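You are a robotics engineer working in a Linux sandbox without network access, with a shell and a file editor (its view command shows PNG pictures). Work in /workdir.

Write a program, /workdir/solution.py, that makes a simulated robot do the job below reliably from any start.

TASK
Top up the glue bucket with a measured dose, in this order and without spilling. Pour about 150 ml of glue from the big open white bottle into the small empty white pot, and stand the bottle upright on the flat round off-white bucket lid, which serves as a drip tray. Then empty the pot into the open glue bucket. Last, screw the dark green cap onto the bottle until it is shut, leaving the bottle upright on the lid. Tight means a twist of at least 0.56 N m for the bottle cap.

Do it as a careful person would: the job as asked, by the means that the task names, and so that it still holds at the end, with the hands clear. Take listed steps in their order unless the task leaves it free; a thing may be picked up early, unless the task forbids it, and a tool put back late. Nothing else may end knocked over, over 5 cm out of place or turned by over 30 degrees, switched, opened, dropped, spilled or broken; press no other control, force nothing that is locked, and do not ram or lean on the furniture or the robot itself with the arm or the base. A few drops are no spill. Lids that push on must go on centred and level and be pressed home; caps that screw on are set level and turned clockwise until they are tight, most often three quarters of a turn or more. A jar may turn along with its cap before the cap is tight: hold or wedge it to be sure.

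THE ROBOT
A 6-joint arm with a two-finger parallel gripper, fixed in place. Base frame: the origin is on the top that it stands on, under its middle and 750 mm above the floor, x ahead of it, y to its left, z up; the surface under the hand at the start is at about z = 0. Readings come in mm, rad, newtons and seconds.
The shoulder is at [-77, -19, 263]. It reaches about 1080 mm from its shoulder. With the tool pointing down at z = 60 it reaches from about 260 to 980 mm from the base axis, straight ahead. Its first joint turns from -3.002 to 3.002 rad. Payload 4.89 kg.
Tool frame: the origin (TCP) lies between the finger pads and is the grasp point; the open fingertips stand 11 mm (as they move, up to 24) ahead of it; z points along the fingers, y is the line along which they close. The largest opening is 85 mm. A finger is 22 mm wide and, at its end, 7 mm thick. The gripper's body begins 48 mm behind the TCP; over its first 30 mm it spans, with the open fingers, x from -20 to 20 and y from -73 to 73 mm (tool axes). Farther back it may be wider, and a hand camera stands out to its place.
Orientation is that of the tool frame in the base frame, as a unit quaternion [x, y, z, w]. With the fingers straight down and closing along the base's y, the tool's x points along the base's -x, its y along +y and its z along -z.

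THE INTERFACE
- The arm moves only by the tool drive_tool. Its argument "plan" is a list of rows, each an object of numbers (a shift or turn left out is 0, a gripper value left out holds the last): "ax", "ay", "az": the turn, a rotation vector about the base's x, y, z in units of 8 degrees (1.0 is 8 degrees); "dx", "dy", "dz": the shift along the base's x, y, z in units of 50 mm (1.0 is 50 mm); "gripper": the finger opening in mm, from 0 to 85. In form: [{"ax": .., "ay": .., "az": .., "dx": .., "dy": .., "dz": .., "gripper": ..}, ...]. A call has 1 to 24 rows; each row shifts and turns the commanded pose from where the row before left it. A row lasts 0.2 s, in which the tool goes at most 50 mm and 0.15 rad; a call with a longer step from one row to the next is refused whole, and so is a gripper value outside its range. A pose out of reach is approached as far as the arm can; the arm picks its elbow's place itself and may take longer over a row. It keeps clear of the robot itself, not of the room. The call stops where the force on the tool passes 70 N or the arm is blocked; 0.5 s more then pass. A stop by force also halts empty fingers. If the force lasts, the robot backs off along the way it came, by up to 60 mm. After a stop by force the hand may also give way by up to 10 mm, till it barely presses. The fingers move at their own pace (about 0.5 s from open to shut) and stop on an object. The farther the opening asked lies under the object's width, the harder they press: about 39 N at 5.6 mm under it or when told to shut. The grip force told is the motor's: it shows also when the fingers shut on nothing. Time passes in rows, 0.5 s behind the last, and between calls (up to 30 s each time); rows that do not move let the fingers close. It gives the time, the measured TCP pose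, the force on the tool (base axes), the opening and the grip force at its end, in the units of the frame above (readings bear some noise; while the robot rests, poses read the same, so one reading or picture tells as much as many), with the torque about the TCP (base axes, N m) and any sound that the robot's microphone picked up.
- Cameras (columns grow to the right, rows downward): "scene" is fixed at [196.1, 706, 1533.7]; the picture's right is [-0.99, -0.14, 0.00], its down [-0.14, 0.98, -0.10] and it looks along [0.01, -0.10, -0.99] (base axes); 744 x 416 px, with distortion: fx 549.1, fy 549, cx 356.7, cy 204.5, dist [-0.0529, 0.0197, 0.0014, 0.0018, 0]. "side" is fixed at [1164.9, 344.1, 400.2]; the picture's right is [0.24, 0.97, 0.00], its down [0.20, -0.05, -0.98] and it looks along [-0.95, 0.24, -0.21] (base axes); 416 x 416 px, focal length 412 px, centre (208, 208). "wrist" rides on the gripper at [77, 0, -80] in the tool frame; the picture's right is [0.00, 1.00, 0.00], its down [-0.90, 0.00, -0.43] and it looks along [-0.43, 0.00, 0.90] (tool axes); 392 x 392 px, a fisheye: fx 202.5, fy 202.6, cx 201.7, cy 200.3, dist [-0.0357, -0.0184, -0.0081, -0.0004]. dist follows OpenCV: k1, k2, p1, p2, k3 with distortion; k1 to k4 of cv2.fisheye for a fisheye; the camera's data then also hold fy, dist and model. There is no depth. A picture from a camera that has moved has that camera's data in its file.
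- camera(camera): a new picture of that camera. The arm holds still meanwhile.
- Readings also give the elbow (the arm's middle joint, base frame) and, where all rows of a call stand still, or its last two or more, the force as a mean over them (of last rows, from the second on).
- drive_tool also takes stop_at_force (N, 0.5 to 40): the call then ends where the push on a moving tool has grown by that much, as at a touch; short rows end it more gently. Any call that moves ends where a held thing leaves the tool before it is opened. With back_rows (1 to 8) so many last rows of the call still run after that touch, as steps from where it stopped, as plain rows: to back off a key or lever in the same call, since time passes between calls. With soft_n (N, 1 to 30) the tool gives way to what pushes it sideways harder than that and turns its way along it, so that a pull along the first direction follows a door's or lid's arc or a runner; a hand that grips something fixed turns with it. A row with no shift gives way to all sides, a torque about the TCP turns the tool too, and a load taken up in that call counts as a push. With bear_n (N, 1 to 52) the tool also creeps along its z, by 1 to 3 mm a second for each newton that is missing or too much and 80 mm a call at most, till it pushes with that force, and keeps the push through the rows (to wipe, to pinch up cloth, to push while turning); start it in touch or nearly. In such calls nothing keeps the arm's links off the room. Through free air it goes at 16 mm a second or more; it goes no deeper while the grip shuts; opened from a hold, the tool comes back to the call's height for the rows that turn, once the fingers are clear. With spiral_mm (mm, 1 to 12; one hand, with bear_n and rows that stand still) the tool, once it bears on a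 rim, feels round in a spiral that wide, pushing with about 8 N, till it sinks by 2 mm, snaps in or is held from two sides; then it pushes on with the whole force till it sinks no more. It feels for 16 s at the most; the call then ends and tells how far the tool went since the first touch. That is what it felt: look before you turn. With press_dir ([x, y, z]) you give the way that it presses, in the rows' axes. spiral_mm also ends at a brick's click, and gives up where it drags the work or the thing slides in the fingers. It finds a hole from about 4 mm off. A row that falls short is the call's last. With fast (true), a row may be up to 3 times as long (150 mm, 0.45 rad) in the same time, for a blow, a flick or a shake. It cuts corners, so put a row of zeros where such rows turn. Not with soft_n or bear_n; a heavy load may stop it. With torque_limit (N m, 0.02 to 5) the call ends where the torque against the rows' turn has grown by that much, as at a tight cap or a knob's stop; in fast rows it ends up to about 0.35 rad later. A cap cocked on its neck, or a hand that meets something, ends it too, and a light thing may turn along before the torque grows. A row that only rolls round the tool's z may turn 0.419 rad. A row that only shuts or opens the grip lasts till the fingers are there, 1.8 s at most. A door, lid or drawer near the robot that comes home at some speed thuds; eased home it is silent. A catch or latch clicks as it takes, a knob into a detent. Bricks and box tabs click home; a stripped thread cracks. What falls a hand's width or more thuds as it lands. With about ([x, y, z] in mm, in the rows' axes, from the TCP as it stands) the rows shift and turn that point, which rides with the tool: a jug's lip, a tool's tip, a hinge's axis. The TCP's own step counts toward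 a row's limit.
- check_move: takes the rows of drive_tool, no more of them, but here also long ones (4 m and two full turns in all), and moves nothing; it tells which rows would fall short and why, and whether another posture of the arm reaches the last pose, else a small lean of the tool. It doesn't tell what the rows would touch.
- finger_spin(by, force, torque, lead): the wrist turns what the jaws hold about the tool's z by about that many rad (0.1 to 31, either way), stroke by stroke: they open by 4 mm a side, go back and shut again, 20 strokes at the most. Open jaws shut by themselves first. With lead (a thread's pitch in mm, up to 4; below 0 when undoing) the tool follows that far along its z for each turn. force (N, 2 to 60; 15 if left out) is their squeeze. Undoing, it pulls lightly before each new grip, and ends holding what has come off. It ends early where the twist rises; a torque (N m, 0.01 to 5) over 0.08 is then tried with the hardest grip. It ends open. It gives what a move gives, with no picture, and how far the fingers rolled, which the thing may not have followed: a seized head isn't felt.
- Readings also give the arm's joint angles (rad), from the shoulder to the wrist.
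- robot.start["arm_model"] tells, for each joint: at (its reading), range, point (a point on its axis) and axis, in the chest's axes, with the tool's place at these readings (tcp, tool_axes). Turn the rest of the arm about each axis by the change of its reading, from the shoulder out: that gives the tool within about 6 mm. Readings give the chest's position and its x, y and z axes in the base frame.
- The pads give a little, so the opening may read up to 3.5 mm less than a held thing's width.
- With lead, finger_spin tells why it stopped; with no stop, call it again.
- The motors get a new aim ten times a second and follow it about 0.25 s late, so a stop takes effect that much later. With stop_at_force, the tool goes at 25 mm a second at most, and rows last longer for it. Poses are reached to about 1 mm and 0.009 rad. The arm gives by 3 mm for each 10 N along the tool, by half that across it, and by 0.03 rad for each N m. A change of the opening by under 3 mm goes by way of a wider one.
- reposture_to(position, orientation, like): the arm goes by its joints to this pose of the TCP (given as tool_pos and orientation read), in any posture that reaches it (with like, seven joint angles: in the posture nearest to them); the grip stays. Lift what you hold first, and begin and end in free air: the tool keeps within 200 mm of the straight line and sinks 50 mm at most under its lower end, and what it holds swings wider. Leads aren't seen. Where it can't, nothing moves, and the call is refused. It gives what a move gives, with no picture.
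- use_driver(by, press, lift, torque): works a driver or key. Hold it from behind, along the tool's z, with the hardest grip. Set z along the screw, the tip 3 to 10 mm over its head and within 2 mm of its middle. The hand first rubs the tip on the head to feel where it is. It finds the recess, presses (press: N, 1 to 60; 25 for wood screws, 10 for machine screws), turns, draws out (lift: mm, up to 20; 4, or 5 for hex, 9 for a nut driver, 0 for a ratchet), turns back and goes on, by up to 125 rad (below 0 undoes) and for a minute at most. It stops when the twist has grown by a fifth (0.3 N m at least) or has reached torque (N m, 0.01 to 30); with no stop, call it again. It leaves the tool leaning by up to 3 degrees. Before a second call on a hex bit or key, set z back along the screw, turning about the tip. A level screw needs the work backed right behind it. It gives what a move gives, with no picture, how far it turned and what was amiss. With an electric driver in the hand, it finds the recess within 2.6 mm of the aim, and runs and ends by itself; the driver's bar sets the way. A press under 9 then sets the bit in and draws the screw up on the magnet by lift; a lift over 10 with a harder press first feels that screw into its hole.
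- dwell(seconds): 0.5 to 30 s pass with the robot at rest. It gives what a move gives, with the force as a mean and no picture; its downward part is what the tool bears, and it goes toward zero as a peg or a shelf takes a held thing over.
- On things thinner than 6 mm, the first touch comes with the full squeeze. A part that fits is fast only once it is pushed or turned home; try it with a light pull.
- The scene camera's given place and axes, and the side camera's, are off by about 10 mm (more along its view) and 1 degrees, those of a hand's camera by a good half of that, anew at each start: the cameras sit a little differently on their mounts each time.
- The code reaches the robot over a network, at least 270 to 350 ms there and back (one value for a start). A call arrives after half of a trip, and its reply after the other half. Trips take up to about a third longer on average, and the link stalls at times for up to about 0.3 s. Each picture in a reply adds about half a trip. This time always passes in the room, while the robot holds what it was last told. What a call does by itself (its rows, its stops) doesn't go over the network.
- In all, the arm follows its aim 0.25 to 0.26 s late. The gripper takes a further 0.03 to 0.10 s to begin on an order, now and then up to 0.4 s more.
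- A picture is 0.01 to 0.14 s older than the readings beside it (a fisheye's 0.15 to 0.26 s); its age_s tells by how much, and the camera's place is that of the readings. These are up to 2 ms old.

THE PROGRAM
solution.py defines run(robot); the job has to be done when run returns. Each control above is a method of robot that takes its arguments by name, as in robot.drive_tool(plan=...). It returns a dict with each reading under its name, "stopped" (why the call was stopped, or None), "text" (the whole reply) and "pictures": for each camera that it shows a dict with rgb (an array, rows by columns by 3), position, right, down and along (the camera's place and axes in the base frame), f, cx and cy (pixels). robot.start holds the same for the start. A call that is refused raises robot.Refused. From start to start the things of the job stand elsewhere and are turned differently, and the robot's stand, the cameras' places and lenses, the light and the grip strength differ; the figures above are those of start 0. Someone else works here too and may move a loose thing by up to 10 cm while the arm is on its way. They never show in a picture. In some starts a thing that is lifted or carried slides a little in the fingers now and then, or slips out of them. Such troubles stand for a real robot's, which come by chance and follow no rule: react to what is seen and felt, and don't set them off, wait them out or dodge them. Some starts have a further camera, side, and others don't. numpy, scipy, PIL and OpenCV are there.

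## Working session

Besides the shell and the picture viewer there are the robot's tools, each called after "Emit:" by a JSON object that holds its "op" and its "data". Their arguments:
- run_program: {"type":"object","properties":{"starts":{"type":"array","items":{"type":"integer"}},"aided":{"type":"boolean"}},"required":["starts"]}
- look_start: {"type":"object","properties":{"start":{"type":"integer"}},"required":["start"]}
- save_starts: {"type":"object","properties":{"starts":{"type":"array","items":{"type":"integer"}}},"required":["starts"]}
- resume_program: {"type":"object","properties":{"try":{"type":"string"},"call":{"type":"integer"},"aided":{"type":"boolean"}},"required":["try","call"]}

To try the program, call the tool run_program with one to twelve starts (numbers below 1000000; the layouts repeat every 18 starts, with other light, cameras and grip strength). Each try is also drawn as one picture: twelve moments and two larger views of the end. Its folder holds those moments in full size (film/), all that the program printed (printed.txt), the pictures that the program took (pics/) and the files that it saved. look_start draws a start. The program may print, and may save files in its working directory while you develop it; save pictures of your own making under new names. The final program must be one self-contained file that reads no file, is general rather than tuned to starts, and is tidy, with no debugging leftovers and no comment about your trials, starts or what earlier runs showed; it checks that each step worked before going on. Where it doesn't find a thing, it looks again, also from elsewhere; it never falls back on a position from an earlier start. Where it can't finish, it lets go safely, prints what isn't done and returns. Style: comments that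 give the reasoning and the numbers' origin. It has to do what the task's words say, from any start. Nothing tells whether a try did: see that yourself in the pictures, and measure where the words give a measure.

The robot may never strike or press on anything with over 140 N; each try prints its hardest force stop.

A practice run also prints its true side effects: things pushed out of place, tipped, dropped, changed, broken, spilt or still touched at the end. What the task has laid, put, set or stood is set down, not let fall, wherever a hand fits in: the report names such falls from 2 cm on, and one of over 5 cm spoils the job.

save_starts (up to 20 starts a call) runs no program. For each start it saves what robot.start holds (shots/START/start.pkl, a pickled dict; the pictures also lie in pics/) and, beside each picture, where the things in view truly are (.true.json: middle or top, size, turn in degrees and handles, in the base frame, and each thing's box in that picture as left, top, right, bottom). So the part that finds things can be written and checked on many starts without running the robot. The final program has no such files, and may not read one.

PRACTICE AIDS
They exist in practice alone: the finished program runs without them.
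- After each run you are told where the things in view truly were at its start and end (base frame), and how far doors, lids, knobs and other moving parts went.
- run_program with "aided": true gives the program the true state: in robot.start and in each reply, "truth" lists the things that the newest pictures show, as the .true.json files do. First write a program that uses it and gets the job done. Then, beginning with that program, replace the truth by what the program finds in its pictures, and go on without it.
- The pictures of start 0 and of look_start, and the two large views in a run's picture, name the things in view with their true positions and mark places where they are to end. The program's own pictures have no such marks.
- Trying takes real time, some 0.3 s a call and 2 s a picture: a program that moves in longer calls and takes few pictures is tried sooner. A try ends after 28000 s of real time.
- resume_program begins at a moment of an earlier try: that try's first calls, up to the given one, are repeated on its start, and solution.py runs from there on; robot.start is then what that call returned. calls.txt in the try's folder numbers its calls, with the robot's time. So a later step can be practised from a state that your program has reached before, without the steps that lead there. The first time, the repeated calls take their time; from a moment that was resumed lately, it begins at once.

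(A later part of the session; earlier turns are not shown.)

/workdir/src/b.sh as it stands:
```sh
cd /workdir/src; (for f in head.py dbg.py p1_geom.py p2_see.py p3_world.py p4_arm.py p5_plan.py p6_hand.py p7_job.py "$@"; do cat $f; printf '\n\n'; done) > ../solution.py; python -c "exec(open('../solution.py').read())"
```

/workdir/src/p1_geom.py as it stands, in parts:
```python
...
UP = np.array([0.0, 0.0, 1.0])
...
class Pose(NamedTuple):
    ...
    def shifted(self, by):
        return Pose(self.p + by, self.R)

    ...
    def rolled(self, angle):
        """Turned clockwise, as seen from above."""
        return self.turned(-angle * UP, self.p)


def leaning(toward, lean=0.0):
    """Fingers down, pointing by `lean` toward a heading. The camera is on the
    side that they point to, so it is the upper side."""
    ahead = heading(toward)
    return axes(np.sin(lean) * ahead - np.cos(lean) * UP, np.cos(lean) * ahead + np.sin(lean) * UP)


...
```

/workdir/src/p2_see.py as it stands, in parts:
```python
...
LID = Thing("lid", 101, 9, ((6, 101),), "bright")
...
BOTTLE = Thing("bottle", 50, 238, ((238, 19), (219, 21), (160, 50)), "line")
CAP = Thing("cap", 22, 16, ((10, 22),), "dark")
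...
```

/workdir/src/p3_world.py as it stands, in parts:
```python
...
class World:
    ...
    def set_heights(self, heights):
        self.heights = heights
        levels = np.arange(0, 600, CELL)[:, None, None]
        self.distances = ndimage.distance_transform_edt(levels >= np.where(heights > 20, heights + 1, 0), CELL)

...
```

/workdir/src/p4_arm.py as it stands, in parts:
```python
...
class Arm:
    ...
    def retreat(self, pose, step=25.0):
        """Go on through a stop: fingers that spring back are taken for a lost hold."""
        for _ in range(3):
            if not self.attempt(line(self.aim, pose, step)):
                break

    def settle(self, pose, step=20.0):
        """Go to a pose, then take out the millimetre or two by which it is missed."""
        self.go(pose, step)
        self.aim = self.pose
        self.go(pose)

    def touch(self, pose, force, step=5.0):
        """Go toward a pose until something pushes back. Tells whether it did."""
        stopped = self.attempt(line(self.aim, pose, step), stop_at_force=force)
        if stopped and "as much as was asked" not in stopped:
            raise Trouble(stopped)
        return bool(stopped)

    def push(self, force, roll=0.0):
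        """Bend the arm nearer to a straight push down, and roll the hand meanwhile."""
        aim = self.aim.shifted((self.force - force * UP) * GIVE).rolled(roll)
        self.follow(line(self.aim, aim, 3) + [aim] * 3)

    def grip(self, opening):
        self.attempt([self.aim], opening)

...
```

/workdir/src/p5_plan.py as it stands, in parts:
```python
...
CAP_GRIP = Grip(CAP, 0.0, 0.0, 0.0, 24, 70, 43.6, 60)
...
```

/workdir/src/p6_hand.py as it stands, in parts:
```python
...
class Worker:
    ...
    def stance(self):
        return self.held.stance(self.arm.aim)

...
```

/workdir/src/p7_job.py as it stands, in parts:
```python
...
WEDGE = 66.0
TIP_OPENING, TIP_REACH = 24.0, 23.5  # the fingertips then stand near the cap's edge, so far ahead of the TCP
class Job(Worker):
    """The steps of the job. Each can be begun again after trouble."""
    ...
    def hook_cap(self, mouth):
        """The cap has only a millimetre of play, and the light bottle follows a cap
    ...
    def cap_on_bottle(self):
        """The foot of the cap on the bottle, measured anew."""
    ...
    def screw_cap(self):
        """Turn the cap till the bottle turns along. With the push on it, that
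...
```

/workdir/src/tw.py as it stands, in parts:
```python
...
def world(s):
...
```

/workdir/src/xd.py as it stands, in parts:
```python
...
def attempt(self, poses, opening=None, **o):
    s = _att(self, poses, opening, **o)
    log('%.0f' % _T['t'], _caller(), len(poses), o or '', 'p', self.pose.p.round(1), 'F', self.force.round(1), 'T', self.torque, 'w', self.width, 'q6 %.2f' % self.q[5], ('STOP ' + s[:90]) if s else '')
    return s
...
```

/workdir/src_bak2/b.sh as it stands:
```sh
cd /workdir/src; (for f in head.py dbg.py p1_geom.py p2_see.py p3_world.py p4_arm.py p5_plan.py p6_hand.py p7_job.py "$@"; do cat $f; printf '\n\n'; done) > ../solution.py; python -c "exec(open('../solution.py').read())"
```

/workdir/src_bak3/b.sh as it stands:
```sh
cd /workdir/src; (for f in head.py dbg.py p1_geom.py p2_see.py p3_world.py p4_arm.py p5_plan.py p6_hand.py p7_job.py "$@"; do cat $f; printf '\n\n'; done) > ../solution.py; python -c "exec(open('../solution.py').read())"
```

```bash
cd /workdir; awk '/put_cap_on/{f=1} f' runs/044_start8/printed.txt | cut -c1-175 | sed 's/<close_bottle//; s/{.stop_at_force.: [0-9.]*}//' | sed -n '18,100p'
```

```text
# 346 go<settle<grasp 1  p [ -1.  828.9  23.6] F [-0.1 -0.  -0.4] T [-0.01  0.02  0.  ] w 69.7 q6 -1.14 
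# 347 go<settle<grasp 1  p [ -1.8 829.9  23.4] F [ 0.  -0.6 -0.1] T [-0.03  0.04  0.02] w 69.7 q6 -1.14 
# 349 grip<grasp<take 1  p [ -1.8 830.9  23.4] F [0.4 0.1 0.1] T [-0.03 -0.04  0.02] w 43.1 q6 -1.14 
# 356 carry<put_cap_on 29  p [248.3 634.1 300.5] F [-0.2 -0.3  0.4] T [ 0.   -0.04  0.  ] w 43.1 q6 -1.71 
#      spot bottle fish [284.1 622.6   9. ] d [-1.   0.4] sh 0.89 r 18.1 ok T[285.0, 622.0, 128.0] y-144.0 t0
# 358 carry<hook_cap<put_cap_on 3  p [268.6 628.  294.2] F [ 0.1 -0.4 -0.2] T [ 0.01 -0.03  0.02] w 43.1 q6 -1.63 
# 359 go<settle<hook_cap 1  p [268.7 628.2 285.2] F [-0.6 -0.3  0.3] T [0.01 0.   0.01] w 43.1 q6 -1.63 
# 360 go<settle<hook_cap 1  p [270.6 627.5 285.4] F [0.9 0.8 0.5] T [ 0.   -0.03 -0.01] w 43.1 q6 -1.63 
# 364 touch<hook_cap<put_cap_on 13  p [270.  628.2 265.9] F [-0.8 -1.2  1. ] T [0.01 0.   0.  ] w 43.1 q6 -1.62 STOP stopped in row 12: the force on the 
# 367 hook_cap<put_cap_on 13  p [288.6 622.5 260.9] F [ 0.2  0.5 -2.9] T [-0.28  0.03  0.01] w 43.1 q6 -1.78 
# 368 go<hook_cap<put_cap_on 2  p [286.3 622.7 262.2] F [ 1.2  1.2 -0.3] T [ 0.06 -0.01 -0.01] w 43.1 q6 -1.78 
# 370 touch<hook_cap<put_cap_on 6  p [286.3 623.3 260.9] F [ 0.8  1.4 -0.3] T [ 0.   -0.03  0.01] w 43.1 q6 -1.78 STOP stopped in row 3: the force on the t
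# 371 grip<hook_cap<put_cap_on 1  p [286.1 622.2 260.8] F [0.2 0.2 0.2] T [ 0.01 -0.03  0.01] w 70.1 q6 -1.78 
# 373 retreat<hook_cap<put_cap_on 5  p [287.4 620.4 299.9] F [-0.7  0.4 -0.9] T [ 0.01  0.02 -0.01] w 70.1 q6 -1.78 
# 374 glide<measure<cap_on_bottle 1  p [252.9 631.1 303.9] F [ 0.5 -0.4 -0.5] T [-0.01  0.01  0.01] w 70.1 q6 -1.72 
#      spot cap fish [286.3 623.8 234. ] d [1.2 1.6] sh 0.64 r 21.8 ok T[288.0, 623.0, 245.0] y-170.0 t0
# 380 glide<measure<cap_on_bottle 24  p [318.3 608.4 301.9] F [ 1.1  0.1 -0.7] T [0.   0.01 0.02] w 70.1 q6 1.32 
#      spot cap fish [290.5 623.  234. ] d [5.4 0.8] sh 0.71 r 22.0 ok T[288.0, 623.0, 245.0] y-170.0 t0
# 382 go<screw_cap 1  p [289.5 621.7 287.6] F [ 0.4 -0.3 -0.3] T [ 0.    0.04 -0.01] w 70.1 q6 1.36 
# 386 screw_cap 15  p [289.  621.8 286.9] F [-0.1  1.1 -0.8] T [0.02 0.03 0.  ] w 70.1 q6 -2.75 
# 387 go<settle<screw_cap 2  p [286.8 620.5 259.4] F [-1.3  0.2  1. ] T [-0.01 -0.02 -0.02] w 70.1 q6 -2.75 
# 388 go<settle<screw_cap 1  p [288.6 624.1 259.5] F [0.  0.2 1.2] T [ 0.    0.01 -0.05] w 70.1 q6 -2.75 
# 390 grip<screw_cap 1  p [288.8 623.9 259.9] F [ 0.1 -0.1  0.3] T [ 0.01 -0.03  0.  ] w 42.7 q6 -2.75 
# 392 push<screw_cap 5  p [289.5 624.5 259.8] F [-1.3 -2.  12.5] T [-0.25 -0.02 -0.01] w 42.7 q6 -2.75 
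# 394 push<screw_cap 4  p [289.8 624.8 259.7] F [-1.7 -2.3 16.4] T [-0.26 -0.05 -0.03] w 42.7 q6 -2.75 
# 396 push<screw_cap 8  p [289.5 624.1 259.3] F [ 0.1 -0.9 17.9] T [-0.41 -0.11  0.  ] w 42.7 q6 -2.06 
# 398 push<screw_cap 8  p [289.9 624.1 258.8] F [-2.1 -1.6 18.3] T [-0.46  0.11 -0.06] w 42.7 q6 -1.37 
# 401 push<screw_cap 8  p [289.6 624.3 258. ] F [-0.8 -0.1 18.1] T [-0.43  0.36  0.05] w 42.7 q6 -0.68 
# 403 push<screw_cap 8  p [289.6 624.4 257.5] F [-0.5  1.  17.5] T [ 0.08  0.37 -0.06] w 42.7 q6 0.01 
# 406 push<screw_cap 8  p [289.9 625.3 256.9] F [-0.5 -0.4 17.1] T [0.19 0.05 0.  ] w 42.7 q6 0.69 
# 408 push<screw_cap 8  p [289.8 625.4 256.4] F [ 0.4  0.  19. ] T [ 0.26 -0.19  0.04] w 42.7 q6 1.39 
# 411 push<screw_cap 8  p [289.8 625.9 256.3] F [ 0.3  0.4 17. ] T [ 0.1  -0.37  0.12] w 42.7 q6 2.08 
# 413 push<screw_cap 8  p [290.4 625.1 256.2] F [ 2.3 -0.1 21.8] T [-0.38 -0.1   0.22] w 42.7 q6 2.77 
# 414 retreat<screw_cap 3  p [290.9 626.4 256.5] F [ 0.4 -1.6  0.9] T [-0.11  0.11  0.01] w 42.7 q6 2.77 
# 416 grip<screw_cap 1  p [291.6 626.3 256.5] F [-0.  -0.2  0. ] T [0.01 0.   0.02] w 69.7 q6 2.77 
# 417 retreat<screw_cap 2  p [289.9 624.7 287.7] F [-1.   0.8  0. ] T [0.   0.02 0.01] w 69.9 q6 2.77 
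# 420 glide<measure<cap_on_bottle 11  p [323.7 613.3 305.1] F [-0.1  0.3  0.8] T [ 0.04 -0.02  0.04] w 69.3 q6 1.31 
#      spot cap fish [292.3 625.7 234. ] d [3.9 2.3] sh 0.72 r 21.4 ok T[291.0, 625.0, 243.0] y-127.0 t0
# 426 glide<measure<cap_on_bottle 24  p [256.  636.3 303.5] F [ 0.6 -0.5  0. ] T [ 0.01 -0.02 -0.02] w 69.3 q6 -1.72 
#      spot cap fish [289.3 625.6 234. ] d [0.9 2.2] sh 0.77 r 21.2 ok T[291.0, 625.0, 243.0] y-127.0 t0
# 428 grip<tighten_cap 1  p [256.3 636.2 303.5] F [-0.3  0.3 -0.1] T [-0.01  0.    0.01] w 24.0 q6 -1.72 
# 430 go<settle<tighten_cap 3  p [292.8 628.8 287. ] F [ 0.4 -0.1 -1. ] T [ 0.03 -0.01  0.05] w 24.0 q6 -1.77 
# 431 go<settle<tighten_cap 1  p [290.9 625.3 287.2] F [ 0.2  0.9 -0.2] T [ 0.02 -0.03  0.01] w 24.0 q6 -1.77 
# 434 touch<tighten_cap 10  p [290.8 624.2 274.6] F [-0.8 -0.3  0.6] T [ 0.    0.01 -0.02] w 24.0 q6 -1.78 STOP stopped in row 9: the force on
# 436 push<tighten_cap 10  p [291.3 624.9 273.4] F [-2.6 -2.8 37.8] T [-0.23  0.2   0.03] w 25.3 q6 -1.78 
# 438 push<tighten_cap 6  p [291.4 625.4 273.2] F [-2.7 -5.3 54.4] T [-0.33  0.18  0.  ] w 26.6 q6 -1.78 
# 440 push<tighten_cap 5  p [291.8 625.2 273. ] F [-4.4 -5.1 60. ] T [-0.19  0.21  0.01] w 26.8 q6 -1.78 
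# 442 push<tighten_cap 4  p [291.4 625.4 272.9] F [-0.3 -4.9 62. ] T [-0.18  0.08  0.  ] w 27.3 q6 -1.78 
# 444 push<tighten_cap 4  p [291.  625.1 272.7] F [-0.  -3.5 65.6] T [-0.08  0.1  -0.01] w 27.6 q6 -1.78 
# 446 tighten_cap 5  p [290.7 625.3 272.7] F [ 0.4 -3.1 65.8] T [-0.05  0.06  0.38] w 28.0 q6 -1.70 
# 448 push<tighten_cap 4  p [290.8 625.  272.6] F [-1.4 -0.2 65.2] T [0.   0.07 0.16] w 28.0 q6 -1.69 
# 449 tighten_cap 5  p [291.  625.5 272.7] F [-1.4 -0.2 65.6] T [-0.08  0.07  0.44] w 27.4 q6 -1.61 
# 451 push<tighten_cap 4  p [291.1 625.5 272.7] F [-1.5 -0.4 66. ] T [-0.1   0.06  0.19] w 27.4 q6 -1.60 
# 453 tighten_cap 5  p [291.  625.1 272.6] F [-1.2  0.4 65.3] T [-0.06  0.04  0.49] w 27.6 q6 -1.52 
# 454 push<tighten_cap 4  p [291.1 625.1 272.6] F [-1.1  0.2 65.3] T [-0.04  0.04  0.21] w 27.6 q6 -1.51 
# 456 tighten_cap 5  p [291.  625.1 272.6] F [ 0.3 -0.3 65.2] T [ 0.07 -0.1   0.54] w 27.2 q6 -1.43 
# 458 push<tighten_cap 4  p [291.  625.1 272.6] F [ 0.1  0.1 64.7] T [ 0.08 -0.01  0.22] w 27.2 q6 -1.42 
# 460 tighten_cap 5  p [291.5 625.2 272.5] F [-0.1  0.1 64.3] T [ 0.06 -0.03  0.48] w 27.2 q6 -1.34 
# 462 push<tighten_cap 4  p [291.4 625.2 272.5] F [-0.7 -0.2 66.5] T [ 0.07 -0.06  0.18] w 27.5 q6 -1.33 
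# 463 tighten_cap 5  p [291.5 625.4 272.6] F [ 0.7 -0.2 64.7] T [ 0.04 -0.18  0.52] w 27.2 q6 -1.25 
# 466 retreat<tighten_cap 9  p [292.  625.2 274.9] F [ 0.1 -0.1  0.7] T [0.02 0.02 0.03] w 23.6 q6 -1.24 STOP stopped in row 9: the held thing left the tool; the 
# 467 retreat<tighten_cap 2  p [291.7 625.2 282.4] F [ 0.  -0.8  1. ] T [0.   0.01 0.  ] w 23.6 q6 -1.25 
# 468 grip<tighten_cap 1  p [291.7 625.2 282.1] F [ 0.2 -0.  -0. ] T [-0.02  0.06  0.  ] w 70.8 q6 -1.25 
# 470 retreat<tighten_cap 1  p [291.7 626.  302.8] F [-1.  -0.3 -0.9] T [-0.02  0.02  0.  ] w 70.8 q6 -1.25 
Trouble while trying to screw the cap on tight: the cap took only 0.52 N m.
#    truth {'bottle': 'T[293.0, 628.0, 128.0] y147.0 t0', 'pot': 'T[65.0, 509.0, 48.0] y68.0 t4', 'lid': 'T[281.0, 622.0, 4.0] y178.0 t0', 'bucket': 'T[269.0, 323.0, 95.0] y-1
#    truth {'bottle': 'T[293.0, 628.0, 128.0] y147.0 t0', 'pot': 'T[65.0, 509.0, 48.0] y68.0 t4', 'lid': 'T[281.0, 622.0, 4.0] y178.0 t0', 'bucket': 'T[269.0, 323.0, 95.0] y-1
# 472 glide<measure<cap_on_bottle 4  p [258.3 638.  303.6] F [-0.5  0.4  0.5] T [-0.01 -0.01  0.03] w 70.8 q6 -1.72 
#      spot cap fish [291.8 628.2 234. ] d [1.1 2.6] sh 0.77 r 21.2 ok T[293.0, 628.0, 243.0] y-155.0 t0
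# 479 glide<measure<cap_on_bottle 24  p [323.6 613.6 304.8] F [ 0.   0.1 -0.1] T [-0.01 -0.01 -0.03] w 70.8 q6 1.32 
#      spot cap fish [294.4 628.1 234. ] d [3.6 2.5] sh 0.73 r 21.4 ok T[293.0, 628.0, 243.0] y-155.0 t0
# 481 grip<tighten_cap 1  p [323.4 613.7 304.8] F [-0.2 -0.1  0. ] T [ 0.02 -0.02  0.04] w 24.5 q6 1.31 
# 482 go<settle<tighten_cap 2  p [294.3 628.5 287.3] F [-0.5  0.6 -0.7] T [0.   0.   0.03] w 24.5 q6 1.36 
# 483 go<settle<tighten_cap 1  p [292.8 627.6 287.2] F [ 0.5  0.1 -0.4] T [-0.01 -0.02 -0.01] w 24.5 q6 1.36 
# 486 touch<tighten_cap 10  p [291.7 627.7 274.4] F [0.2 0.5 1.4] T [ 0.   -0.01 -0.02] w 24.5 q6 1.37 STOP stopped in row 9: the force on the
# 488 push<tighten_cap 10  p [292.4 628.5 273.5] F [-2.9 -2.6 38.4] T [-0.26  0.17  0.02] w 25.7 q6 1.37 
# 491 push<tighten_cap 6  p [292.3 628.5 273.2] F [-2.4 -4.8 53. ] T [-0.24  0.17  0.  ] w 26.3 q6 1.37 
# 492 push<tighten_cap 5  p [292.4 628.2 273. ] F [-2.1 -3.4 60.9] T [-0.17  0.07 -0.03] w 26.8 q6 1.37 
# 494 push<tighten_cap 4  p [292.8 628.3 273. ] F [-4.  -3.1 64.7] T [-0.15  0.12  0.  ] w 27.2 q6 1.37 
# 496 tighten_cap 5  p [292.4 629.4 272.9] F [-2.1 -2.3 64.2] T [-0.13  0.06  0.53] w 27.2 q6 1.44 
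# 498 push<tighten_cap 4  p [292.3 629.  272.8] F [-1.8 -0.2 65.2] T [ 0.02 -0.01  0.2 ] w 27.6 q6 1.45 
# 499 tighten_cap 5  p [291.9 629.1 272.8] F [ 0.4 -0.1 63.3] T [0.03 0.02 0.47] w 28.2 q6 1.53 
# 501 push<tighten_cap 4  p [292.1 629.1 272.7] F [-1.8 -0.6 65.9] T [ 0.   -0.01  0.21] w 28.2 q6 1.54 
```

```bash
cd /workdir; for s in 8 11; do grep -E "^# [0-9]+ tighten_cap<|Trouble while trying to screw" runs/044_start$s/printed.txt | sed -E 's/.*F (\[[^]]*\]) T (\[[^]]*\]).*/\1\2/; s/Trouble.*only/==/' | tr -s ' ' | tr '\n' ' ' | sed 's/N m./\n/g' | cut -c1-330; echo; done; grep -n -i "tight\|0\.6[0-9]" dev/e1[0-5].py | head -20
```

```text
[ 0.4 -3.1 65.8][-0.05 0.06 0.38] [-1.4 -0.2 65.6][-0.08 0.07 0.44] [-1.2 0.4 65.3][-0.06 0.04 0.49] [ 0.3 -0.3 65.2][ 0.07 -0.1 0.54] [-0.1 0.1 64.3][ 0.06 -0.03 0.48] [ 0.7 -0.2 64.7][ 0.04 -0.18 0.52] == 0.52 
 [-2.1 -2.3 64.2][-0.13 0.06 0.53] [ 0.4 -0.1 63.3][0.03 0.02 0.47] [-1.2 1. 65. ][ 0. -0.1 0.55] [ 0.1 0.2 64.9][-0.01 -0.04 0.5 ] [-1.4 -0. 65.3][ 0.02 -0.13 0.56] == 0.53 
 [-1.9 -2. 65.1][-0.18 0.07 0.53] [-1.4 -0.7 66.5][-0.12 -0.01 0.49] [-1.3 0.1 64.2][ 0.01 -0.04 0.53] [-1. -2. 66.4][-0.04 -0.04 0.49] == 0.51 
 [-1.7 -1.2 63.4][-0.01 0.04 0.53] [-1.3 -1.1 65.3][0. 0.04 0.54] [-0.9 1.3 62.8][ 0.11 -0.01 0.46] [-1.4 1.6 66.6][ 0.11 -0.14 0.52] == 0.54 
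 [-1.9 -1.6 62.9][-0.06 0.11 0.5 ] [-0.7 0.4 64.9][0.06 0. 0.54] [-0.4 -1.8 67.1][ 0.03 -0.05 0.53] [ 0.1 -1.3 65.3][ 0.03 -0.15 0.48] == 0.54 
 [-0.2 -1.6 64.2][-0.1 0.03 0.52] [-1.7 -1.6 65.4][-0.1 0.12 0.54] [-0.2 0.3 62.9][0.08 0. 0.54] [ 0.7 0.2 64.7][ 0.06 -0.2 0.55] == 0.55 
 [-2.1 -2.9 65. ][-0.2 0.19 0.5 ] [-1.2 -1.4 64.1][-0.1 0.07 0.55] [ 0.8 -0.3 62.5][ 0.03 -0.03 0.5 ] [-1.6 -1.2 67.7][ 0.05 -0.09 0.54] == 0.53 
 [-0.5 -1.5 62.4][-0.01 0.04 0.51] [-0.8 0.5 64. ][0.07 0.02 0.55] [-0.2 0.8 64. ][ 0.1 -0.04 0.48] [ 0.4 -0.3 65.7][ 0.11 -0.14 0.51] == 0.53 
 [-2.1 -2.4 65.2][0.15 0.06 0.48] [-1.4 1.1 62.7][ 0.32 -0.06 0.44] [-1.9 3.4 64.5][ 0.34 -0.13 0.42] [-2. -0.9 66.8][ 0.09 -0.05 0.44] == 0.46 
 [-0.9 0.6 66.4][0.01 0.06 0.56] [ 0.3 -0.9 64.4][ 0.01 -0.02 0.52] [ 0.4 0. 66. ][ 0.1 -0.13 0.59] [-0.2 -0. 65.9][ 0.1 -0.16 0.5 ] == 0.55 
 [-0.4 -0.7 60.8][-0.01 0.03 0.5 ] [-1.4 -0.2 64.5][0.14 0.03 0.53] [ 0.2 -0.4 66.2][ 0.13 -0.15 0.52] [-1.1 2.3 65.8][ 0.21 -0.15 0.51] == 0.53 
 [-2.1 -1.7 62.8][-0.04 0.1 0.59] [-1.5 1. 64.8][0.09 0.03 0.54] [-1.2 1.3 64.2][0.07 0. 0.48] [ 0.9 1.6 66.1][ 0.08 -0.19 0.6 ] == 0.56 
 

[-0.5 -3.2 65.9][-0.14 0.08 0.36] [-0.6 1. 64.3][ 0.1 -0.02 0.41] [-1.1 0.3 66.2][ 0.08 -0.03 0.51] [-0.7 0.7 65.6][ 0.1 -0.12 0.63] [ 0.8 -0.8 65.5][ 0.03 -0.17 0.51] [-1.2 0.8 66. ][ 0.07 -0.21 0.54] == 0.57 
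 [-1.2 -1.4 65.8][-0.08 0.24 0.57] [-0.7 -0.4 64.6][0.01 0.12 0.57] [-1. -0.2 64.7][-0.02 0.05 0.49] [-1.2 -0.2 64.7][0.04 0.06 0.5 ] == 0.57 
 [-1.9 -0.6 63.1][ 0.18 -0.06 0.48] [-1.8 0.7 64.9][ 0.32 -0.16 0.49] [-2.1 2.2 65.2][ 0.29 -0.16 0.49] [-0.7 3.5 63.4][ 0.24 -0.33 0.15] == 0.49 
 [-2.6 -1.3 63.8][0.08 0.14 0.58] [-0.8 -0.3 65.4][0.13 0. 0.53] [-1.2 -0.2 65.2][ 0.18 -0.05 0.57] [-0.1 3. 64.9][ 0.25 -0.18 0.42] == 0.55 
 [-1.8 -2.6 63.4][0.11 0.01 0.49] [-1.5 0.2 62.4][ 0.25 -0.12 0.48] [-1. 1.4 63.9][ 0.27 -0.21 0.41] [-0.2 2.9 63.8][ 0.22 -0.25 0.33] == 0.48 
 [-2.3 -0.5 62.6][0.03 0.08 0.58] [-1.5 0.1 64.2][0.11 0.02 0.47] [-0.8 0.4 63.9][ 0.1 -0.1 0.49] [ 0. 1. 65.6][ 0.13 -0.23 0.53] == 0.52 
 [-2.7 -0.6 62.5][0. 0.04 0.5 ] [-0.9 -0. 64.5][ 0.06 -0.03 0.52] [-1.1 -0. 66.4][ 0.06 -0.14 0.6 ] [ 1. 1. 64.][ 0.1 -0.2 0.5] [ 0.2 0.9 66.2][ 0.16 -0.25 0.57] == 0.56 
 [-2.9 -2. 64.3][0.23 0. 0.5 ] [-1.2 0.9 63.8][ 0.28 -0.14 0.53] [-0.3 1.6 65.1][ 0.29 -0.18 0.45] [-0.4 3.3 65. ][ 0.24 -0.26 0.47] == 0.52 
 [-1.6 -1.4 62.9][0.22 0.01 0.47] [-1.6 0.1 64.2][ 0.18 -0.09 0.36] [-1.9 2.9 64. ][ 0.19 -0.17 0.41] [ 0.1 3.9 58.5][ 0.1 -0.12 0.16] == 0.41 
 [-1.8 -1.4 63.1][ 0.26 -0.01 0.48] [-1. 0.6 64.7][ 0.33 -0.1 0.48] [-2. 2.9 64. ][ 0.24 -0.17 0.33] [ 0.4 2.5 63.5][ 0.23 -0.2 0.37] == 0.48 
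 [-1.5 -1.4 64.3][0.04 0.15 0.58] [-0.8 -0.1 63.7][0.08 0.02 0.62] [-0.5 0.1 65.5][ 0.07 -0.07 0.5 ] [ 1.1 0.9 65. ][ 0.1 -0.16 0.48] 
```

```bash
cd /workdir/src; cat > xf.py <<'EOF'
def run(robot):
    robot.start['pictures'] = {'scene': None}
    job = Job(robot); arm, world = job.arm, job.world
    world.set_heights(np.zeros_like(world.heights))
    world.places.update({LID: np.array([520., 180, 0]), BOTTLE: np.array([522., 182, 9]), CAP: np.array([800., -28, 0])})
    def tr():
        r = robot.camera(camera='wrist'); out = {}
        for x in r['truth']:
            if x['name'].endswith('cap') or x['name'].endswith('bottle'): out[x['name'][-3:]] = (x['centre'], x['tilt'], x['yaw'])
        return out
    job.held = CAP_GRIP; arm.aim = Pose(arm.pose.p, leaning(CAP_GRIP.stance(arm.pose)[1]))
    print(job.hook_cap(world.places[BOTTLE] + BOTTLE.height * UP), tr())
    job.screw_cap(); print('screwed', tr())
    pose = Pose(job.cap_on_bottle() + (CAP.height + TIP_REACH) * UP, arm.aim.R)
    arm.grip(TIP_OPENING); arm.settle(pose.shifted(14 * UP)); arm.touch(pose.shifted(-6 * UP), 3, 2)
    for limit in (0.45, 0.56, 0.62, 0.66, 0.70, 0.74):
        for _ in range(10):
            arm.push(WEDGE)
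            if arm.force[2] > WEDGE - 3: break
        t0 = arm.torque[2]; q0 = arm.q[5]
        s = arm.attempt([arm.aim.rolled(0.025 * k) for k in range(1, 13)], torque_limit=limit - t0)
        print('LIMIT', limit, 't0', t0, 'turned %.2f' % (arm.q[5] - q0), arm.force, arm.torque, s, tr())
    arm.retreat(Pose(arm.pose.p + 20 * UP, arm.pose.R), 5)
EOF
bash b.sh xd.py xf.py
```

```text
(no output)
```

Emit:
{"op": "resume_program", "data": {"try": "041_start16", "call": 146, "aided": true}}

```text
start 16: the program ran to its end; ended at 411 s after 86 calls; force stops 1, the hardest at 71 N; side effects: glue bottle/cap is still touched; picture: runs/045_start16/film.png
truly, at the start (base frame, mm): glue refill bottle middle [707.0, 140.0, 119.0], turned 18.0 degrees; glue pot middle [559.0, -57.0, 45.0], turned 105.0 degrees; bucket lid middle [520.0, 180.0, 5.0], turned 0.0 degrees; glue bucket middle [531.0, 477.0, 95.0], turned 8.0 degrees
truly, at the end (base frame, mm): glue refill bottle middle [537.0, 178.0, 128.0], turned -65.0 degrees; glue pot middle [559.0, -57.0, 45.0], turned 105.0 degrees; bucket lid middle [526.0, 180.0, 4.0], turned -2.0 degrees; glue bucket middle [531.0, 477.0, 95.0], turned 8.0 degrees; bottle cap middle [537.0, 178.0, 242.0], turned -31.0 degrees; foil scrap middle [554.0, 315.0, 3.0], turned 0.0 degrees; paper scrap middle [685.0, 247.0, 2.0], turned 0.0 degrees; paper scrap middle [582.0, 342.0, 2.0], turned 0.0 degrees; empty sachet middle [398.0, 318.0, 5.0], its own corners [[420.0, 299.0, 0.0], [428.0, 324.0, 1.0], [379.0, 342.0, 4.0], [369.0, 308.0, 0.0]], 76% lying open; paper scrap middle [717.0, 269.0, 2.0], turned 0.0 degrees; paper scrap middle [584.0, 379.0, 2.0], turned 0.0 degrees; empty sachet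 middle [666.0, 352.0, 4.0], its own corners [[630.0, 338.0, 0.0], [670.0, 313.0, 3.0], [694.0, 360.0, 1.0], [661.0, 391.0, 0.0]], 95% lying open; bucket handle middle [478.0, 470.0, 94.0], turned to -135.0 degrees (shut -135.0, open 135.0); wrapper scrap middle [415.0, 386.0, 3.0], turned 0.0 degrees; foam strip middle [306.0, 374.0, 14.0]
truly, parts that move: bucket handle turns from -135 (shut) to 135 (open) degrees: -135 at the start, -135 to -135 on the way, -135 at the end
 [ 0.13 -0.31  0.01] w 29.6 q6 1.40 
# 376  12 {'torque_limit': np.float64(0.61)} p [528.9 175.8 273.5] F [-3.  -0.3 11.4] T [-0.04  0.19  0.01] w 24.9 q6 1.45 STOP stopped in row 4: the torque grew by the amount asked; the commanded pose is now the measu
LIMIT 0.62 t0 0.01 turned 0.05 [-3.  -0.3 11.4] [-0.04  0.19  0.01] stopped in row 4: the torque grew by the amount asked; the commanded pose is now the measured one {'tle': ([535.0, 179.0, 128.0], 0, -57.0), 'cap': ([536.0, 179.0, 242.0], 0, -22.0)}
# 379 push 9  p [529.8 175.7 272. ] F [-7.4 -1.1 45.2] T [ 0.12 -0.1   0.02] w 27.1 q6 1.45 
# 381 push 6  p [529.4 176.  271.5] F [-6.2 -1.3 56. ] T [ 0.18 -0.41 -0.02] w 27.9 q6 1.45 
# 383 push 5  p [529.3 175.9 271.1] F [-4.1 -0.8 60.6] T [ 0.19 -0.59  0.  ] w 27.9 q6 1.45 
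# 385 push 4  p [529.5 175.8 271. ] F [-4.5 -0.1 64.9] T [ 0.22 -0.63  0.03] w 28.5 q6 1.45 
# 389  12 {'torque_limit': np.float64(0.63)} p [532.2 177.1 270. ] F [ 8.   3.5 60.8] T [-0.05 -0.68  0.35] w 30.6 q6 1.75 
LIMIT 0.66 t0 0.03 turned 0.30 [ 8.   3.5 60.8] [-0.05 -0.68  0.35] None {'tle': ([538.0, 178.0, 128.0], 0, -60.0), 'cap': ([537.0, 177.0, 242.0], 0, -26.0)}
# 391 push 4  p [533.3 177.  269.5] F [ 4.7  2.8 64.4] T [-0.02 -0.56  0.09] w 32.1 q6 1.76 
# 394  12 {'torque_limit': np.float64(0.61)} p [528.6 175.7 243.6] F [2.7 0.  8.1] T [0.03 0.   0.  ] w 68.8 q6 2.07 
LIMIT 0.7 t0 0.09 turned 0.31 [2.7 0.  8.1] [0.03 0.   0.  ] None {'tle': ([532.0, 177.0, 129.0], 3, -62.0), 'cap': ([527.0, 177.0, 244.0], 3, -28.0)}
# 398 push 9  p [528.9 175.6 228.9] F [ 2.9  0.9 13.6] T [ 0.    0.12 -0.01] w 87.8 q6 2.07 
# 400 push 9  p [530.6 176.8 224.1] F [ 3.8  1.4 40. ] T [0.19 0.63 0.01] w 87.7 q6 2.07 
# 402 push 6  p [531.8 176.8 223.9] F [ 0.4  2.2 57. ] T [ 0.31  0.8  -0.01] w 87.7 q6 2.07 
# 404 push 4  p [532.  177.1 223.7] F [-0.6 -0.6 63.7] T [0.41 0.9  0.02] w 87.7 q6 2.06 
# 409  12 {'torque_limit': np.float64(0.72)} p [531.3 176.6 226.5] F [-2.6 -0.2 14.5] T [0.06 0.03 0.05] w 87.5 q6 2.32 STOP stopped in row 12: the force on the tool passed its limit at 71 N (the readings are from a
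LIMIT 0.74 t0 0.02 turned 0.26 [-2.6 -0.2 14.5] [0.06 0.03 0.05] stopped in row 12: the force on the tool passed its limit at 71 N (the readings are from after the stop); the commanded pose is now the measured one {'tle': ([537.0, 177.0, 128.0], 0, -65.0), 'cap': ([537.0, 178.0, 242.0], 0, -31.0)}
# 411 retreat 4  p [531.5 176.5 244. ] F [-0.8 -1.2 10.3] T [-0.03  0.03  0.01] w 73.6 q6 2.33
```

```bash
cd /workdir; grep -v "^#" runs/045_start16/printed.txt | cut -c1-330; tail -32 runs/045_start16/printed.txt | grep "^#" | cut -c1-140
```

```text
True {'tle': ([524.0, 180.0, 128.0], 0, 50.0), 'cap': ([524.0, 180.0, 245.0], 0, -21.0)}
screwed {'tle': ([526.0, 177.0, 128.0], 0, -54.0), 'cap': ([526.0, 177.0, 243.0], 0, -14.0)}
LIMIT 0.45 t0 -0.02 turned 0.06 [0.1 0.1 9.2] [-0.04  0.18  0.01] stopped in row 4: the torque grew by the amount asked; the commanded pose is now the measured one {'tle': ([528.0, 177.0, 128.0], 0, -55.0), 'cap': ([528.0, 177.0, 242.0], 0, -18.0)}
LIMIT 0.56 t0 0.03 turned 0.04 [-0.7 -0.6 12. ] [-0.02  0.22  0.04] stopped in row 3: the torque grew by the amount asked; the commanded pose is now the measured one {'tle': ([531.0, 178.0, 128.0], 0, -56.0), 'cap': ([531.0, 178.0, 242.0], 0, -20.0)}
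LIMIT 0.62 t0 0.01 turned 0.05 [-3.  -0.3 11.4] [-0.04  0.19  0.01] stopped in row 4: the torque grew by the amount asked; the commanded pose is now the measured one {'tle': ([535.0, 179.0, 128.0], 0, -57.0), 'cap': ([536.0, 179.0, 242.0], 0, -22.0)}
LIMIT 0.66 t0 0.03 turned 0.30 [ 8.   3.5 60.8] [-0.05 -0.68  0.35] None {'tle': ([538.0, 178.0, 128.0], 0, -60.0), 'cap': ([537.0, 177.0, 242.0], 0, -26.0)}
LIMIT 0.7 t0 0.09 turned 0.31 [2.7 0.  8.1] [0.03 0.   0.  ] None {'tle': ([532.0, 177.0, 129.0], 3, -62.0), 'cap': ([527.0, 177.0, 244.0], 3, -28.0)}
LIMIT 0.74 t0 0.02 turned 0.26 [-2.6 -0.2 14.5] [0.06 0.03 0.05] stopped in row 12: the force on the tool passed its limit at 71 N (the readings are from after the stop); the commanded pose is now the measured one {'tle': ([537.0, 177.0, 128.0], 0, -65.0), 'cap': ([537.0, 178.0, 242.0], 0, -31.0)}
# 351 push 4  p [527.4 175.5 273.1] F [-5.2  0.2 62.8] T [0.   0.24 0.01] w 27.2 q6 1.29 
# 352 push 4  p [527.3 175.7 272.7] F [-3.6 -2.  64.8] T [ 0.04  0.07 -0.02] w 27.2 q6 1.29 
# 355  12 {'torque_limit': np.float64(0.47000000000000003)} p [527.7 175.3 274.4] F [0.1 0.1 9.2] T [-0.04  0.18  0.01] w 23.5 q6 1.36 STOP 
# 358 push 9  p [528.7 175.9 273.2] F [-6.4 -0.8 45.3] T [-0.07  0.36  0.01] w 26.1 q6 1.36 
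# 360 push 6  p [528.8 175.8 272.8] F [-7.1 -1.3 58.3] T [-0.01  0.3  -0.02] w 27.7 q6 1.36 
# 362 push 4  p [528.5 175.3 272.7] F [-5.7 -0.4 61.9] T [ 0.    0.19 -0.03] w 28.4 q6 1.36 
# 363 push 4  p [528.4 175.2 272.5] F [-3.6 -0.4 63.3] T [0.09 0.12 0.03] w 28.4 q6 1.35 
# 365  12 {'torque_limit': np.float64(0.53)} p [528.9 175.4 274.5] F [-0.7 -0.6 12. ] T [-0.02  0.22  0.04] w 23.8 q6 1.40 STOP stopped in r
# 368 push 9  p [529.5 175.1 273.1] F [-8.7 -0.7 43.8] T [ 0.01  0.36 -0.03] w 27.3 q6 1.40 
# 370 push 6  p [528.9 175.3 272.4] F [-7.8 -1.2 56.9] T [0.09 0.1  0.04] w 28.4 q6 1.40 
# 372 push 4  p [529.  175.5 271.9] F [-6.3 -1.8 61.5] T [ 0.07 -0.12  0.04] w 29.4 q6 1.40 
# 374 push 4  p [529.  175.6 271.7] F [-4.1 -2.8 64.7] T [ 0.13 -0.31  0.01] w 29.6 q6 1.40 
# 376  12 {'torque_limit': np.float64(0.61)} p [528.9 175.8 273.5] F [-3.  -0.3 11.4] T [-0.04  0.19  0.01] w 24.9 q6 1.45 STOP stopped in r
# 379 push 9  p [529.8 175.7 272. ] F [-7.4 -1.1 45.2] T [ 0.12 -0.1   0.02] w 27.1 q6 1.45 
# 381 push 6  p [529.4 176.  271.5] F [-6.2 -1.3 56. ] T [ 0.18 -0.41 -0.02] w 27.9 q6 1.45 
# 383 push 5  p [529.3 175.9 271.1] F [-4.1 -0.8 60.6] T [ 0.19 -0.59  0.  ] w 27.9 q6 1.45 
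# 385 push 4  p [529.5 175.8 271. ] F [-4.5 -0.1 64.9] T [ 0.22 -0.63  0.03] w 28.5 q6 1.45 
# 389  12 {'torque_limit': np.float64(0.63)} p [532.2 177.1 270. ] F [ 8.   3.5 60.8] T [-0.05 -0.68  0.35] w 30.6 q6 1.75 
# 391 push 4  p [533.3 177.  269.5] F [ 4.7  2.8 64.4] T [-0.02 -0.56  0.09] w 32.1 q6 1.76 
# 394  12 {'torque_limit': np.float64(0.61)} p [528.6 175.7 243.6] F [2.7 0.  8.1] T [0.03 0.   0.  ] w 68.8 q6 2.07 
# 398 push 9  p [528.9 175.6 228.9] F [ 2.9  0.9 13.6] T [ 0.    0.12 -0.01] w 87.8 q6 2.07 
# 400 push 9  p [530.6 176.8 224.1] F [ 3.8  1.4 40. ] T [0.19 0.63 0.01] w 87.7 q6 2.07 
# 402 push 6  p [531.8 176.8 223.9] F [ 0.4  2.2 57. ] T [ 0.31  0.8  -0.01] w 87.7 q6 2.07 
# 404 push 4  p [532.  177.1 223.7] F [-0.6 -0.6 63.7] T [0.41 0.9  0.02] w 87.7 q6 2.06 
# 409  12 {'torque_limit': np.float64(0.72)} p [531.3 176.6 226.5] F [-2.6 -0.2 14.5] T [0.06 0.03 0.05] w 87.5 q6 2.32 STOP stopped in row 
# 411 retreat 4  p [531.5 176.5 244. ] F [-0.8 -1.2 10.3] T [-0.03  0.03  0.01] w 73.6 q6 2.33 
```

```bash
cd /workdir; grep "screw_cap\|spot" runs/045_start16/printed.txt | cut -c1-150; grep "push<screw_cap\|spot cap" runs/044_start11/printed.txt | cut -c1-150 | head -22;  grep -B3 -A12 "slid down" runs/044_start8/printed.txt | cut -c1-200
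```

```text
#      spot cap fish [522.8 177.1 234. ] d [ 0.8 -4.9] sh 0.84 r 22.0 ok T[524.0, 180.0, 245.0] y-21.0 t0
#      spot cap fish [525.7 180.5 234. ] d [ 3.7 -1.5] sh 0.67 r 22.3 ok T[524.0, 180.0, 245.0] y-21.0 t0
# 273 go<screw_cap 1  p [525.  180.7 288.8] F [-0.5  0.1  0.5] T [ 0.01  0.01 -0.03] w 70.0 q6 1.29 
# 277 screw_cap 15  p [525.3 180.  288.2] F [-0.4 -0.1  0. ] T [0.02 0.01 0.03] w 70.4 q6 -2.75 
# 279 go<settle<screw_cap 2  p [524.  179.7 260.5] F [-0.5 -0.2 -0.5] T [ 0.01 -0.01 -0.03] w 70.4 q6 -2.75 
# 280 go<settle<screw_cap 1  p [524.8 178.6 260.3] F [-0.2  0.7 -0.6] T [ 0.01 -0.02  0.03] w 70.0 q6 -2.76 
# 282 grip<screw_cap 1  p [525.1 179.  260.8] F [-0.1  0.6  2.1] T [-0.01  0.05  0.  ] w 43.3 q6 -2.76 
# 284 push<screw_cap 5  p [525.2 178.9 260.8] F [-0.9  0.2 12.6] T [-0.37  0.23 -0.05] w 43.3 q6 -2.75 
# 285 push<screw_cap 4  p [525.6 178.6 260.6] F [-1.8  0.8 19.9] T [-0.27  0.3  -0.01] w 43.3 q6 -2.75 
# 288 push<screw_cap 8  p [525.3 178.7 260.2] F [-1.  -0.7 19.6] T [-0.22  0.26  0.04] w 43.3 q6 -2.07 
# 290 push<screw_cap 8  p [525.3 178.9 259.5] F [-2.3  0.1 17.9] T [0.01 0.43 0.02] w 43.3 q6 -1.38 
# 293 push<screw_cap 8  p [525.  179.2 259.1] F [-0.9  0.1 19.3] T [-0.01  0.15  0.01] w 43.3 q6 -0.69 
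# 295 push<screw_cap 8  p [525.3 179.5 258.9] F [-0.9 -0.  19.1] T [-0.02  0.16  0.  ] w 43.3 q6 0.01 
# 298 push<screw_cap 8  p [525.6 179.6 258.5] F [-0.3  0.6 16.6] T [-0.07 -0.03  0.02] w 43.3 q6 0.69 
# 300 push<screw_cap 8  p [525.5 179.4 258.1] F [ 0.8  0.6 18.9] T [-0.25  0.06  0.04] w 43.3 q6 1.38 
# 302 push<screw_cap 8  p [525.6 179.2 258. ] F [-0.6 -0.5 18.7] T [-0.06  0.01  0.15] w 43.3 q6 2.07 
# 305 push<screw_cap 8  p [525.4 178.6 257.8] F [ 0.8  0.1 21. ] T [-0.36  0.01  0.07] w 43.3 q6 2.76 
# 306 retreat<screw_cap 3  p [525.9 178.5 258. ] F [-0.7 -0.2  1.4] T [-0.04  0.02 -0.05] w 43.3 q6 2.76 
# 308 grip<screw_cap 1  p [526.2 178.7 258.2] F [-0.1 -0.   0. ] T [-0.05 -0.01 -0.01] w 70.1 q6 2.75 
# 310 retreat<screw_cap 2  p [525.  178.1 289.4] F [ 0.4  0.2 -0.1] T [-0.01  0.01  0.01] w 70.1 q6 2.75 
# 311 go<screw_cap 1  p [525.2 178.1 289.1] F [-0.   0.2 -0.3] T [-0.04  0.03  0.  ] w 70.1 q6 2.75 
# 314 screw_cap 15  p [525.1 178.6 288.3] F [-0.1  0.1  0.9] T [-0.04  0.01 -0.05] w 70.1 q6 -2.75 
# 316 go<settle<screw_cap 2  p [525.5 178.6 260.6] F [ 0.3 -0.1 -0.2] T [0.03 0.   0.03] w 70.1 q6 -2.75 
# 317 go<settle<screw_cap 1  p [523.4 178.8 259.6] F [-0.3  0.6 -0.3] T [-0.02  0.    0.  ] w 70.1 q6 -2.74 
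# 319 grip<screw_cap 1  p [523.6 178.9 260.1] F [0.1 0.2 0.4] T [-0.04  0.01 -0.08] w 43.2 q6 -2.73 
# 320 push<screw_cap 5  p [524.8 178.9 260. ] F [-3.  -0.7 16.9] T [-0.03  0.06  0.01] w 43.2 q6 -2.73 
# 322 push<screw_cap 4  p [524.7 178.4 260.1] F [-1.6  1.4 18.9] T [-0.08  0.15  0.  ] w 43.2 q6 -2.74 
# 325 push<screw_cap 8  p [524.5 178.5 260.1] F [ 0.  -0.8 18.6] T [-0.17  0.06  0.19] w 43.2 q6 -2.05 
# 326 retreat<screw_cap 2  p [524.7 178.6 260.2] F [-0.8 -0.3  5.6] T [-0.05  0.03 -0.04] w 43.2 q6 -2.05 
# 328 grip<screw_cap 1  p [524.7 178.5 260.2] F [-0.3  0.3  0.2] T [ 0.01 -0.06 -0.03] w 70.2 q6 -2.05 
# 329 retreat<screw_cap 2  p [524.  179.2 286.8] F [ 1.  -0.3  0.5] T [ 0.01  0.02 -0.02] w 70.2 q6 -2.05 
#      spot cap fish [525.1 173.7 234. ] d [ 0.8 -5.2] sh 0.78 r 21.6 ok T[526.0, 177.0, 243.0] y-14.0 t0
#      spot cap fish [527.3 178.6 234. ] d [ 3.1 -0.3] sh 0.66 r 21.7 ok T[526.0, 177.0, 243.0] y-14.0 t0
#      spot cap scene [  0.5 827.8   0. ] d [-0.4  0.2] sh 1.00 r 21.8 ok 
#      spot cap scene [  0.7 827.8   0. ] d [-0.3  0.2] sh 0.97 r 21.8 ok 
#      spot cap fish [-37.9 904.8   0. ] d [-38.9  77.2] sh 0.53 r 24.0 no T[0.0, 830.0, 8.0] y-180.0 t0
#      spot cap scene [  0.6 827.7   0. ] d [-0.4  0.2] sh 0.97 r 21.8 ok T[0.0, 830.0, 8.0] y-180.0 t0
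#      spot cap scene [  0.4 827.6   0. ] d [-0.6  0. ] sh 0.96 r 21.9 ok T[0.0, 830.0, 8.0] y-180.0 t0
#      spot cap fish [ -0.6 829.6   0. ] d [-1.6  2. ] sh 0.92 r 21.7 ok T[0.0, 830.0, 8.0] y-180.0 t0
#      spot cap fish [ -0.7 829.6   0. ] d [-0.1  0. ] sh 0.82 r 21.9 ok T[0.0, 830.0, 8.0] y-180.0 t0
#      spot cap fish [279.1 619.  234. ] d [-0.5  0.4] sh 0.78 r 22.1 ok T[281.0, 619.0, 245.0] y170.0 t0
#      spot cap fish [283.1 618.  234. ] d [ 3.5 -0.6] sh 0.73 r 22.2 ok T[281.0, 619.0, 245.0] y170.0 t0
# 364 push<screw_cap<close_bottle 5  p [281.5 619.1 260.2] F [-0.7 -1.  12.6] T [-0.14  0.07 -0.02] w 43.5 q6 -2.76 
# 366 push<screw_cap<close_bottle 4  p [281.2 618.7 260.1] F [-0.2 -1.4 16.6] T [-0.11  0.07  0.03] w 43.5 q6 -2.76 
# 368 push<screw_cap<close_bottle 8  p [281.5 619.2 259.7] F [-1.  -1.6 18.6] T [-0.29  0.08  0.07] w 43.5 q6 -2.06 
# 370 push<screw_cap<close_bottle 8  p [281.8 619.2 259.2] F [-0.8 -0.5 18.4] T [-0.14  0.07  0.06] w 43.5 q6 -1.38 
# 373 push<screw_cap<close_bottle 8  p [281.7 619.1 258.8] F [ 0.2 -0.2 18.5] T [-0.21  0.16  0.03] w 43.5 q6 -0.69 
# 375 push<screw_cap<close_bottle 8  p [281.5 619.1 258.5] F [-0.2 -0.  18.5] T [0.   0.29 0.04] w 43.5 q6 0.00 
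# 378 push<screw_cap<close_bottle 8  p [281.5 619.2 257.9] F [-1.3  0.  18.6] T [0.   0.19 0.04] w 43.5 q6 0.69 
# 380 push<screw_cap<close_bottle 8  p [281.5 618.9 257.6] F [-0.9  0.5 18.7] T [-0.34  0.2  -0.04] w 43.5 q6 1.39 
# 382 push<screw_cap<close_bottle 8  p [281.8 619.5 257.4] F [-0.5 -0.2 18.4] T [-0.13  0.1   0.17] w 43.5 q6 2.07 
# 385 push<screw_cap<close_bottle 8  p [282.2 619.7 257.7] F [-0.4 -1.9 20.6] T [-0.31 -0.14  0.16] w 43.5 q6 2.76 
# 399 push<screw_cap<close_bottle 5  p [280.8 618.6 260.5] F [ 0.2 -0.1 12.9] T [ 0.01 -0.08  0.01] w 43.0 q6 -2.75 
# 401 push<screw_cap<close_bottle 4  p [281.4 618.6 260.5] F [-1.1 -0.5 17. ] T [-0.04 -0.02  0.  ] w 43.0 q6 -2.75 
# 403 push<screw_cap<close_bottle 8  p [281.2 618.4 260.4] F [ 0.3 -0.4 19.2] T [-0.1  -0.07  0.11] w 43.0 q6 -2.07 
Poured 148 ml.
# 203 back_out<stand_bottle 32  p [214.4 779.6 260.5] F [ -0.2   0.1 -10.5] T [ 0.01  0.03 -0.02] w 36.4 q6 2.55 
# 205 touch<check_slide<stand_bottle 7 {'stop_at_force': 4} p [214.3 779.6 248.4] F [-0.3 -0.4 -7.9] T [ 0.04 -0.02 -0.01] w 36.4 q6 2.54 STOP stopped in row 7: the force on the tool changed by as muc
Trouble while trying to stand the bottle on the lid: the bottle has slid down in the fingers.
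#    truth {'bottle': 'T[213.0, 780.0, 120.0] y-115.0 t1', 'pot': 'T[61.0, 528.0, 48.0] y65.0 t4', 'lid': 'T[280.0, 620.0, 5.0] y-180.0 t0', 'bucket': 'T[269.0, 323.0, 95.0] y-172.0 t0', 'cap': 'T[0.0
#    truth {'bottle': 'T[213.0, 780.0, 120.0] y-115.0 t1', 'pot': 'T[61.0, 528.0, 48.0] y65.0 t4', 'lid': 'T[280.0, 620.0, 5.0] y-180.0 t0', 'bucket': 'T[269.0, 323.0, 95.0] y-172.0 t0', 'cap': 'T[0.0
# 207 back_out<let_go<let_go 1  p [215.1 778.9 260.5] F [ 0.2 -0.1 -9.4] T [0.03 0.01 0.02] w 36.4 q6 2.53 
# 209 touch<set_down<let_go 13 {'stop_at_force': 4} p [214.1 779.  247.9] F [ 0.  -0.1 -8.3] T [ 0.07 -0.01  0.03] w 36.4 q6 2.53 STOP stopped in row 7: the force on the tool changed by as much as was
# 210 go<set_down<let_go 1  p [214.4 778.9 248. ] F [ 1.   0.5 -6. ] T [0.06 0.03 0.01] w 36.4 q6 2.54 
# 213 grip<release<set_down 1  p [213.9 778.1 248.5] F [ 0.2 -0.  -1.3] T [-0.01  0.02  0.01] w 84.9 q6 2.53 
# 214 retreat<release<set_down 5  p [248.5 690.2 300.6] F [-0.9  0.5  1.1] T [ 0.   -0.02  0.  ] w 84.9 q6 2.38 
#      spot bottle fish [214.  778.7   0. ] d [-0.5  1.3] sh 1.00 r 17.9 ok T[213.0, 779.0, 119.0] y-115.0 t0
# 226 travel_to<travel<approach 45  p [152.  704.  290.2] F [ 0.3 -0.2 -0.3] T [-0.03 -0.01  0.  ] w 84.9 q6 -2.86 
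#      spot lid scene [280.4 619.6   0. ] d [ 0.4 -1. ] sh 0.89 r 101.2 ok T[280.0, 620.0, 5.0] y-180.0 t0
#      spot bucket scene [268.5 322.7   0. ] d [-0.5  0.7] sh 1.00 r 92.7 ok T[269.0, 323.0, 95.0] y-172.0 t0
#      spot pot scene [ 40.6 426.9   0. ] d [ -16.5 -103.8] sh 0.38 r 52.4 no T[61.0, 528.0, 48.0] y65.0 t4
```

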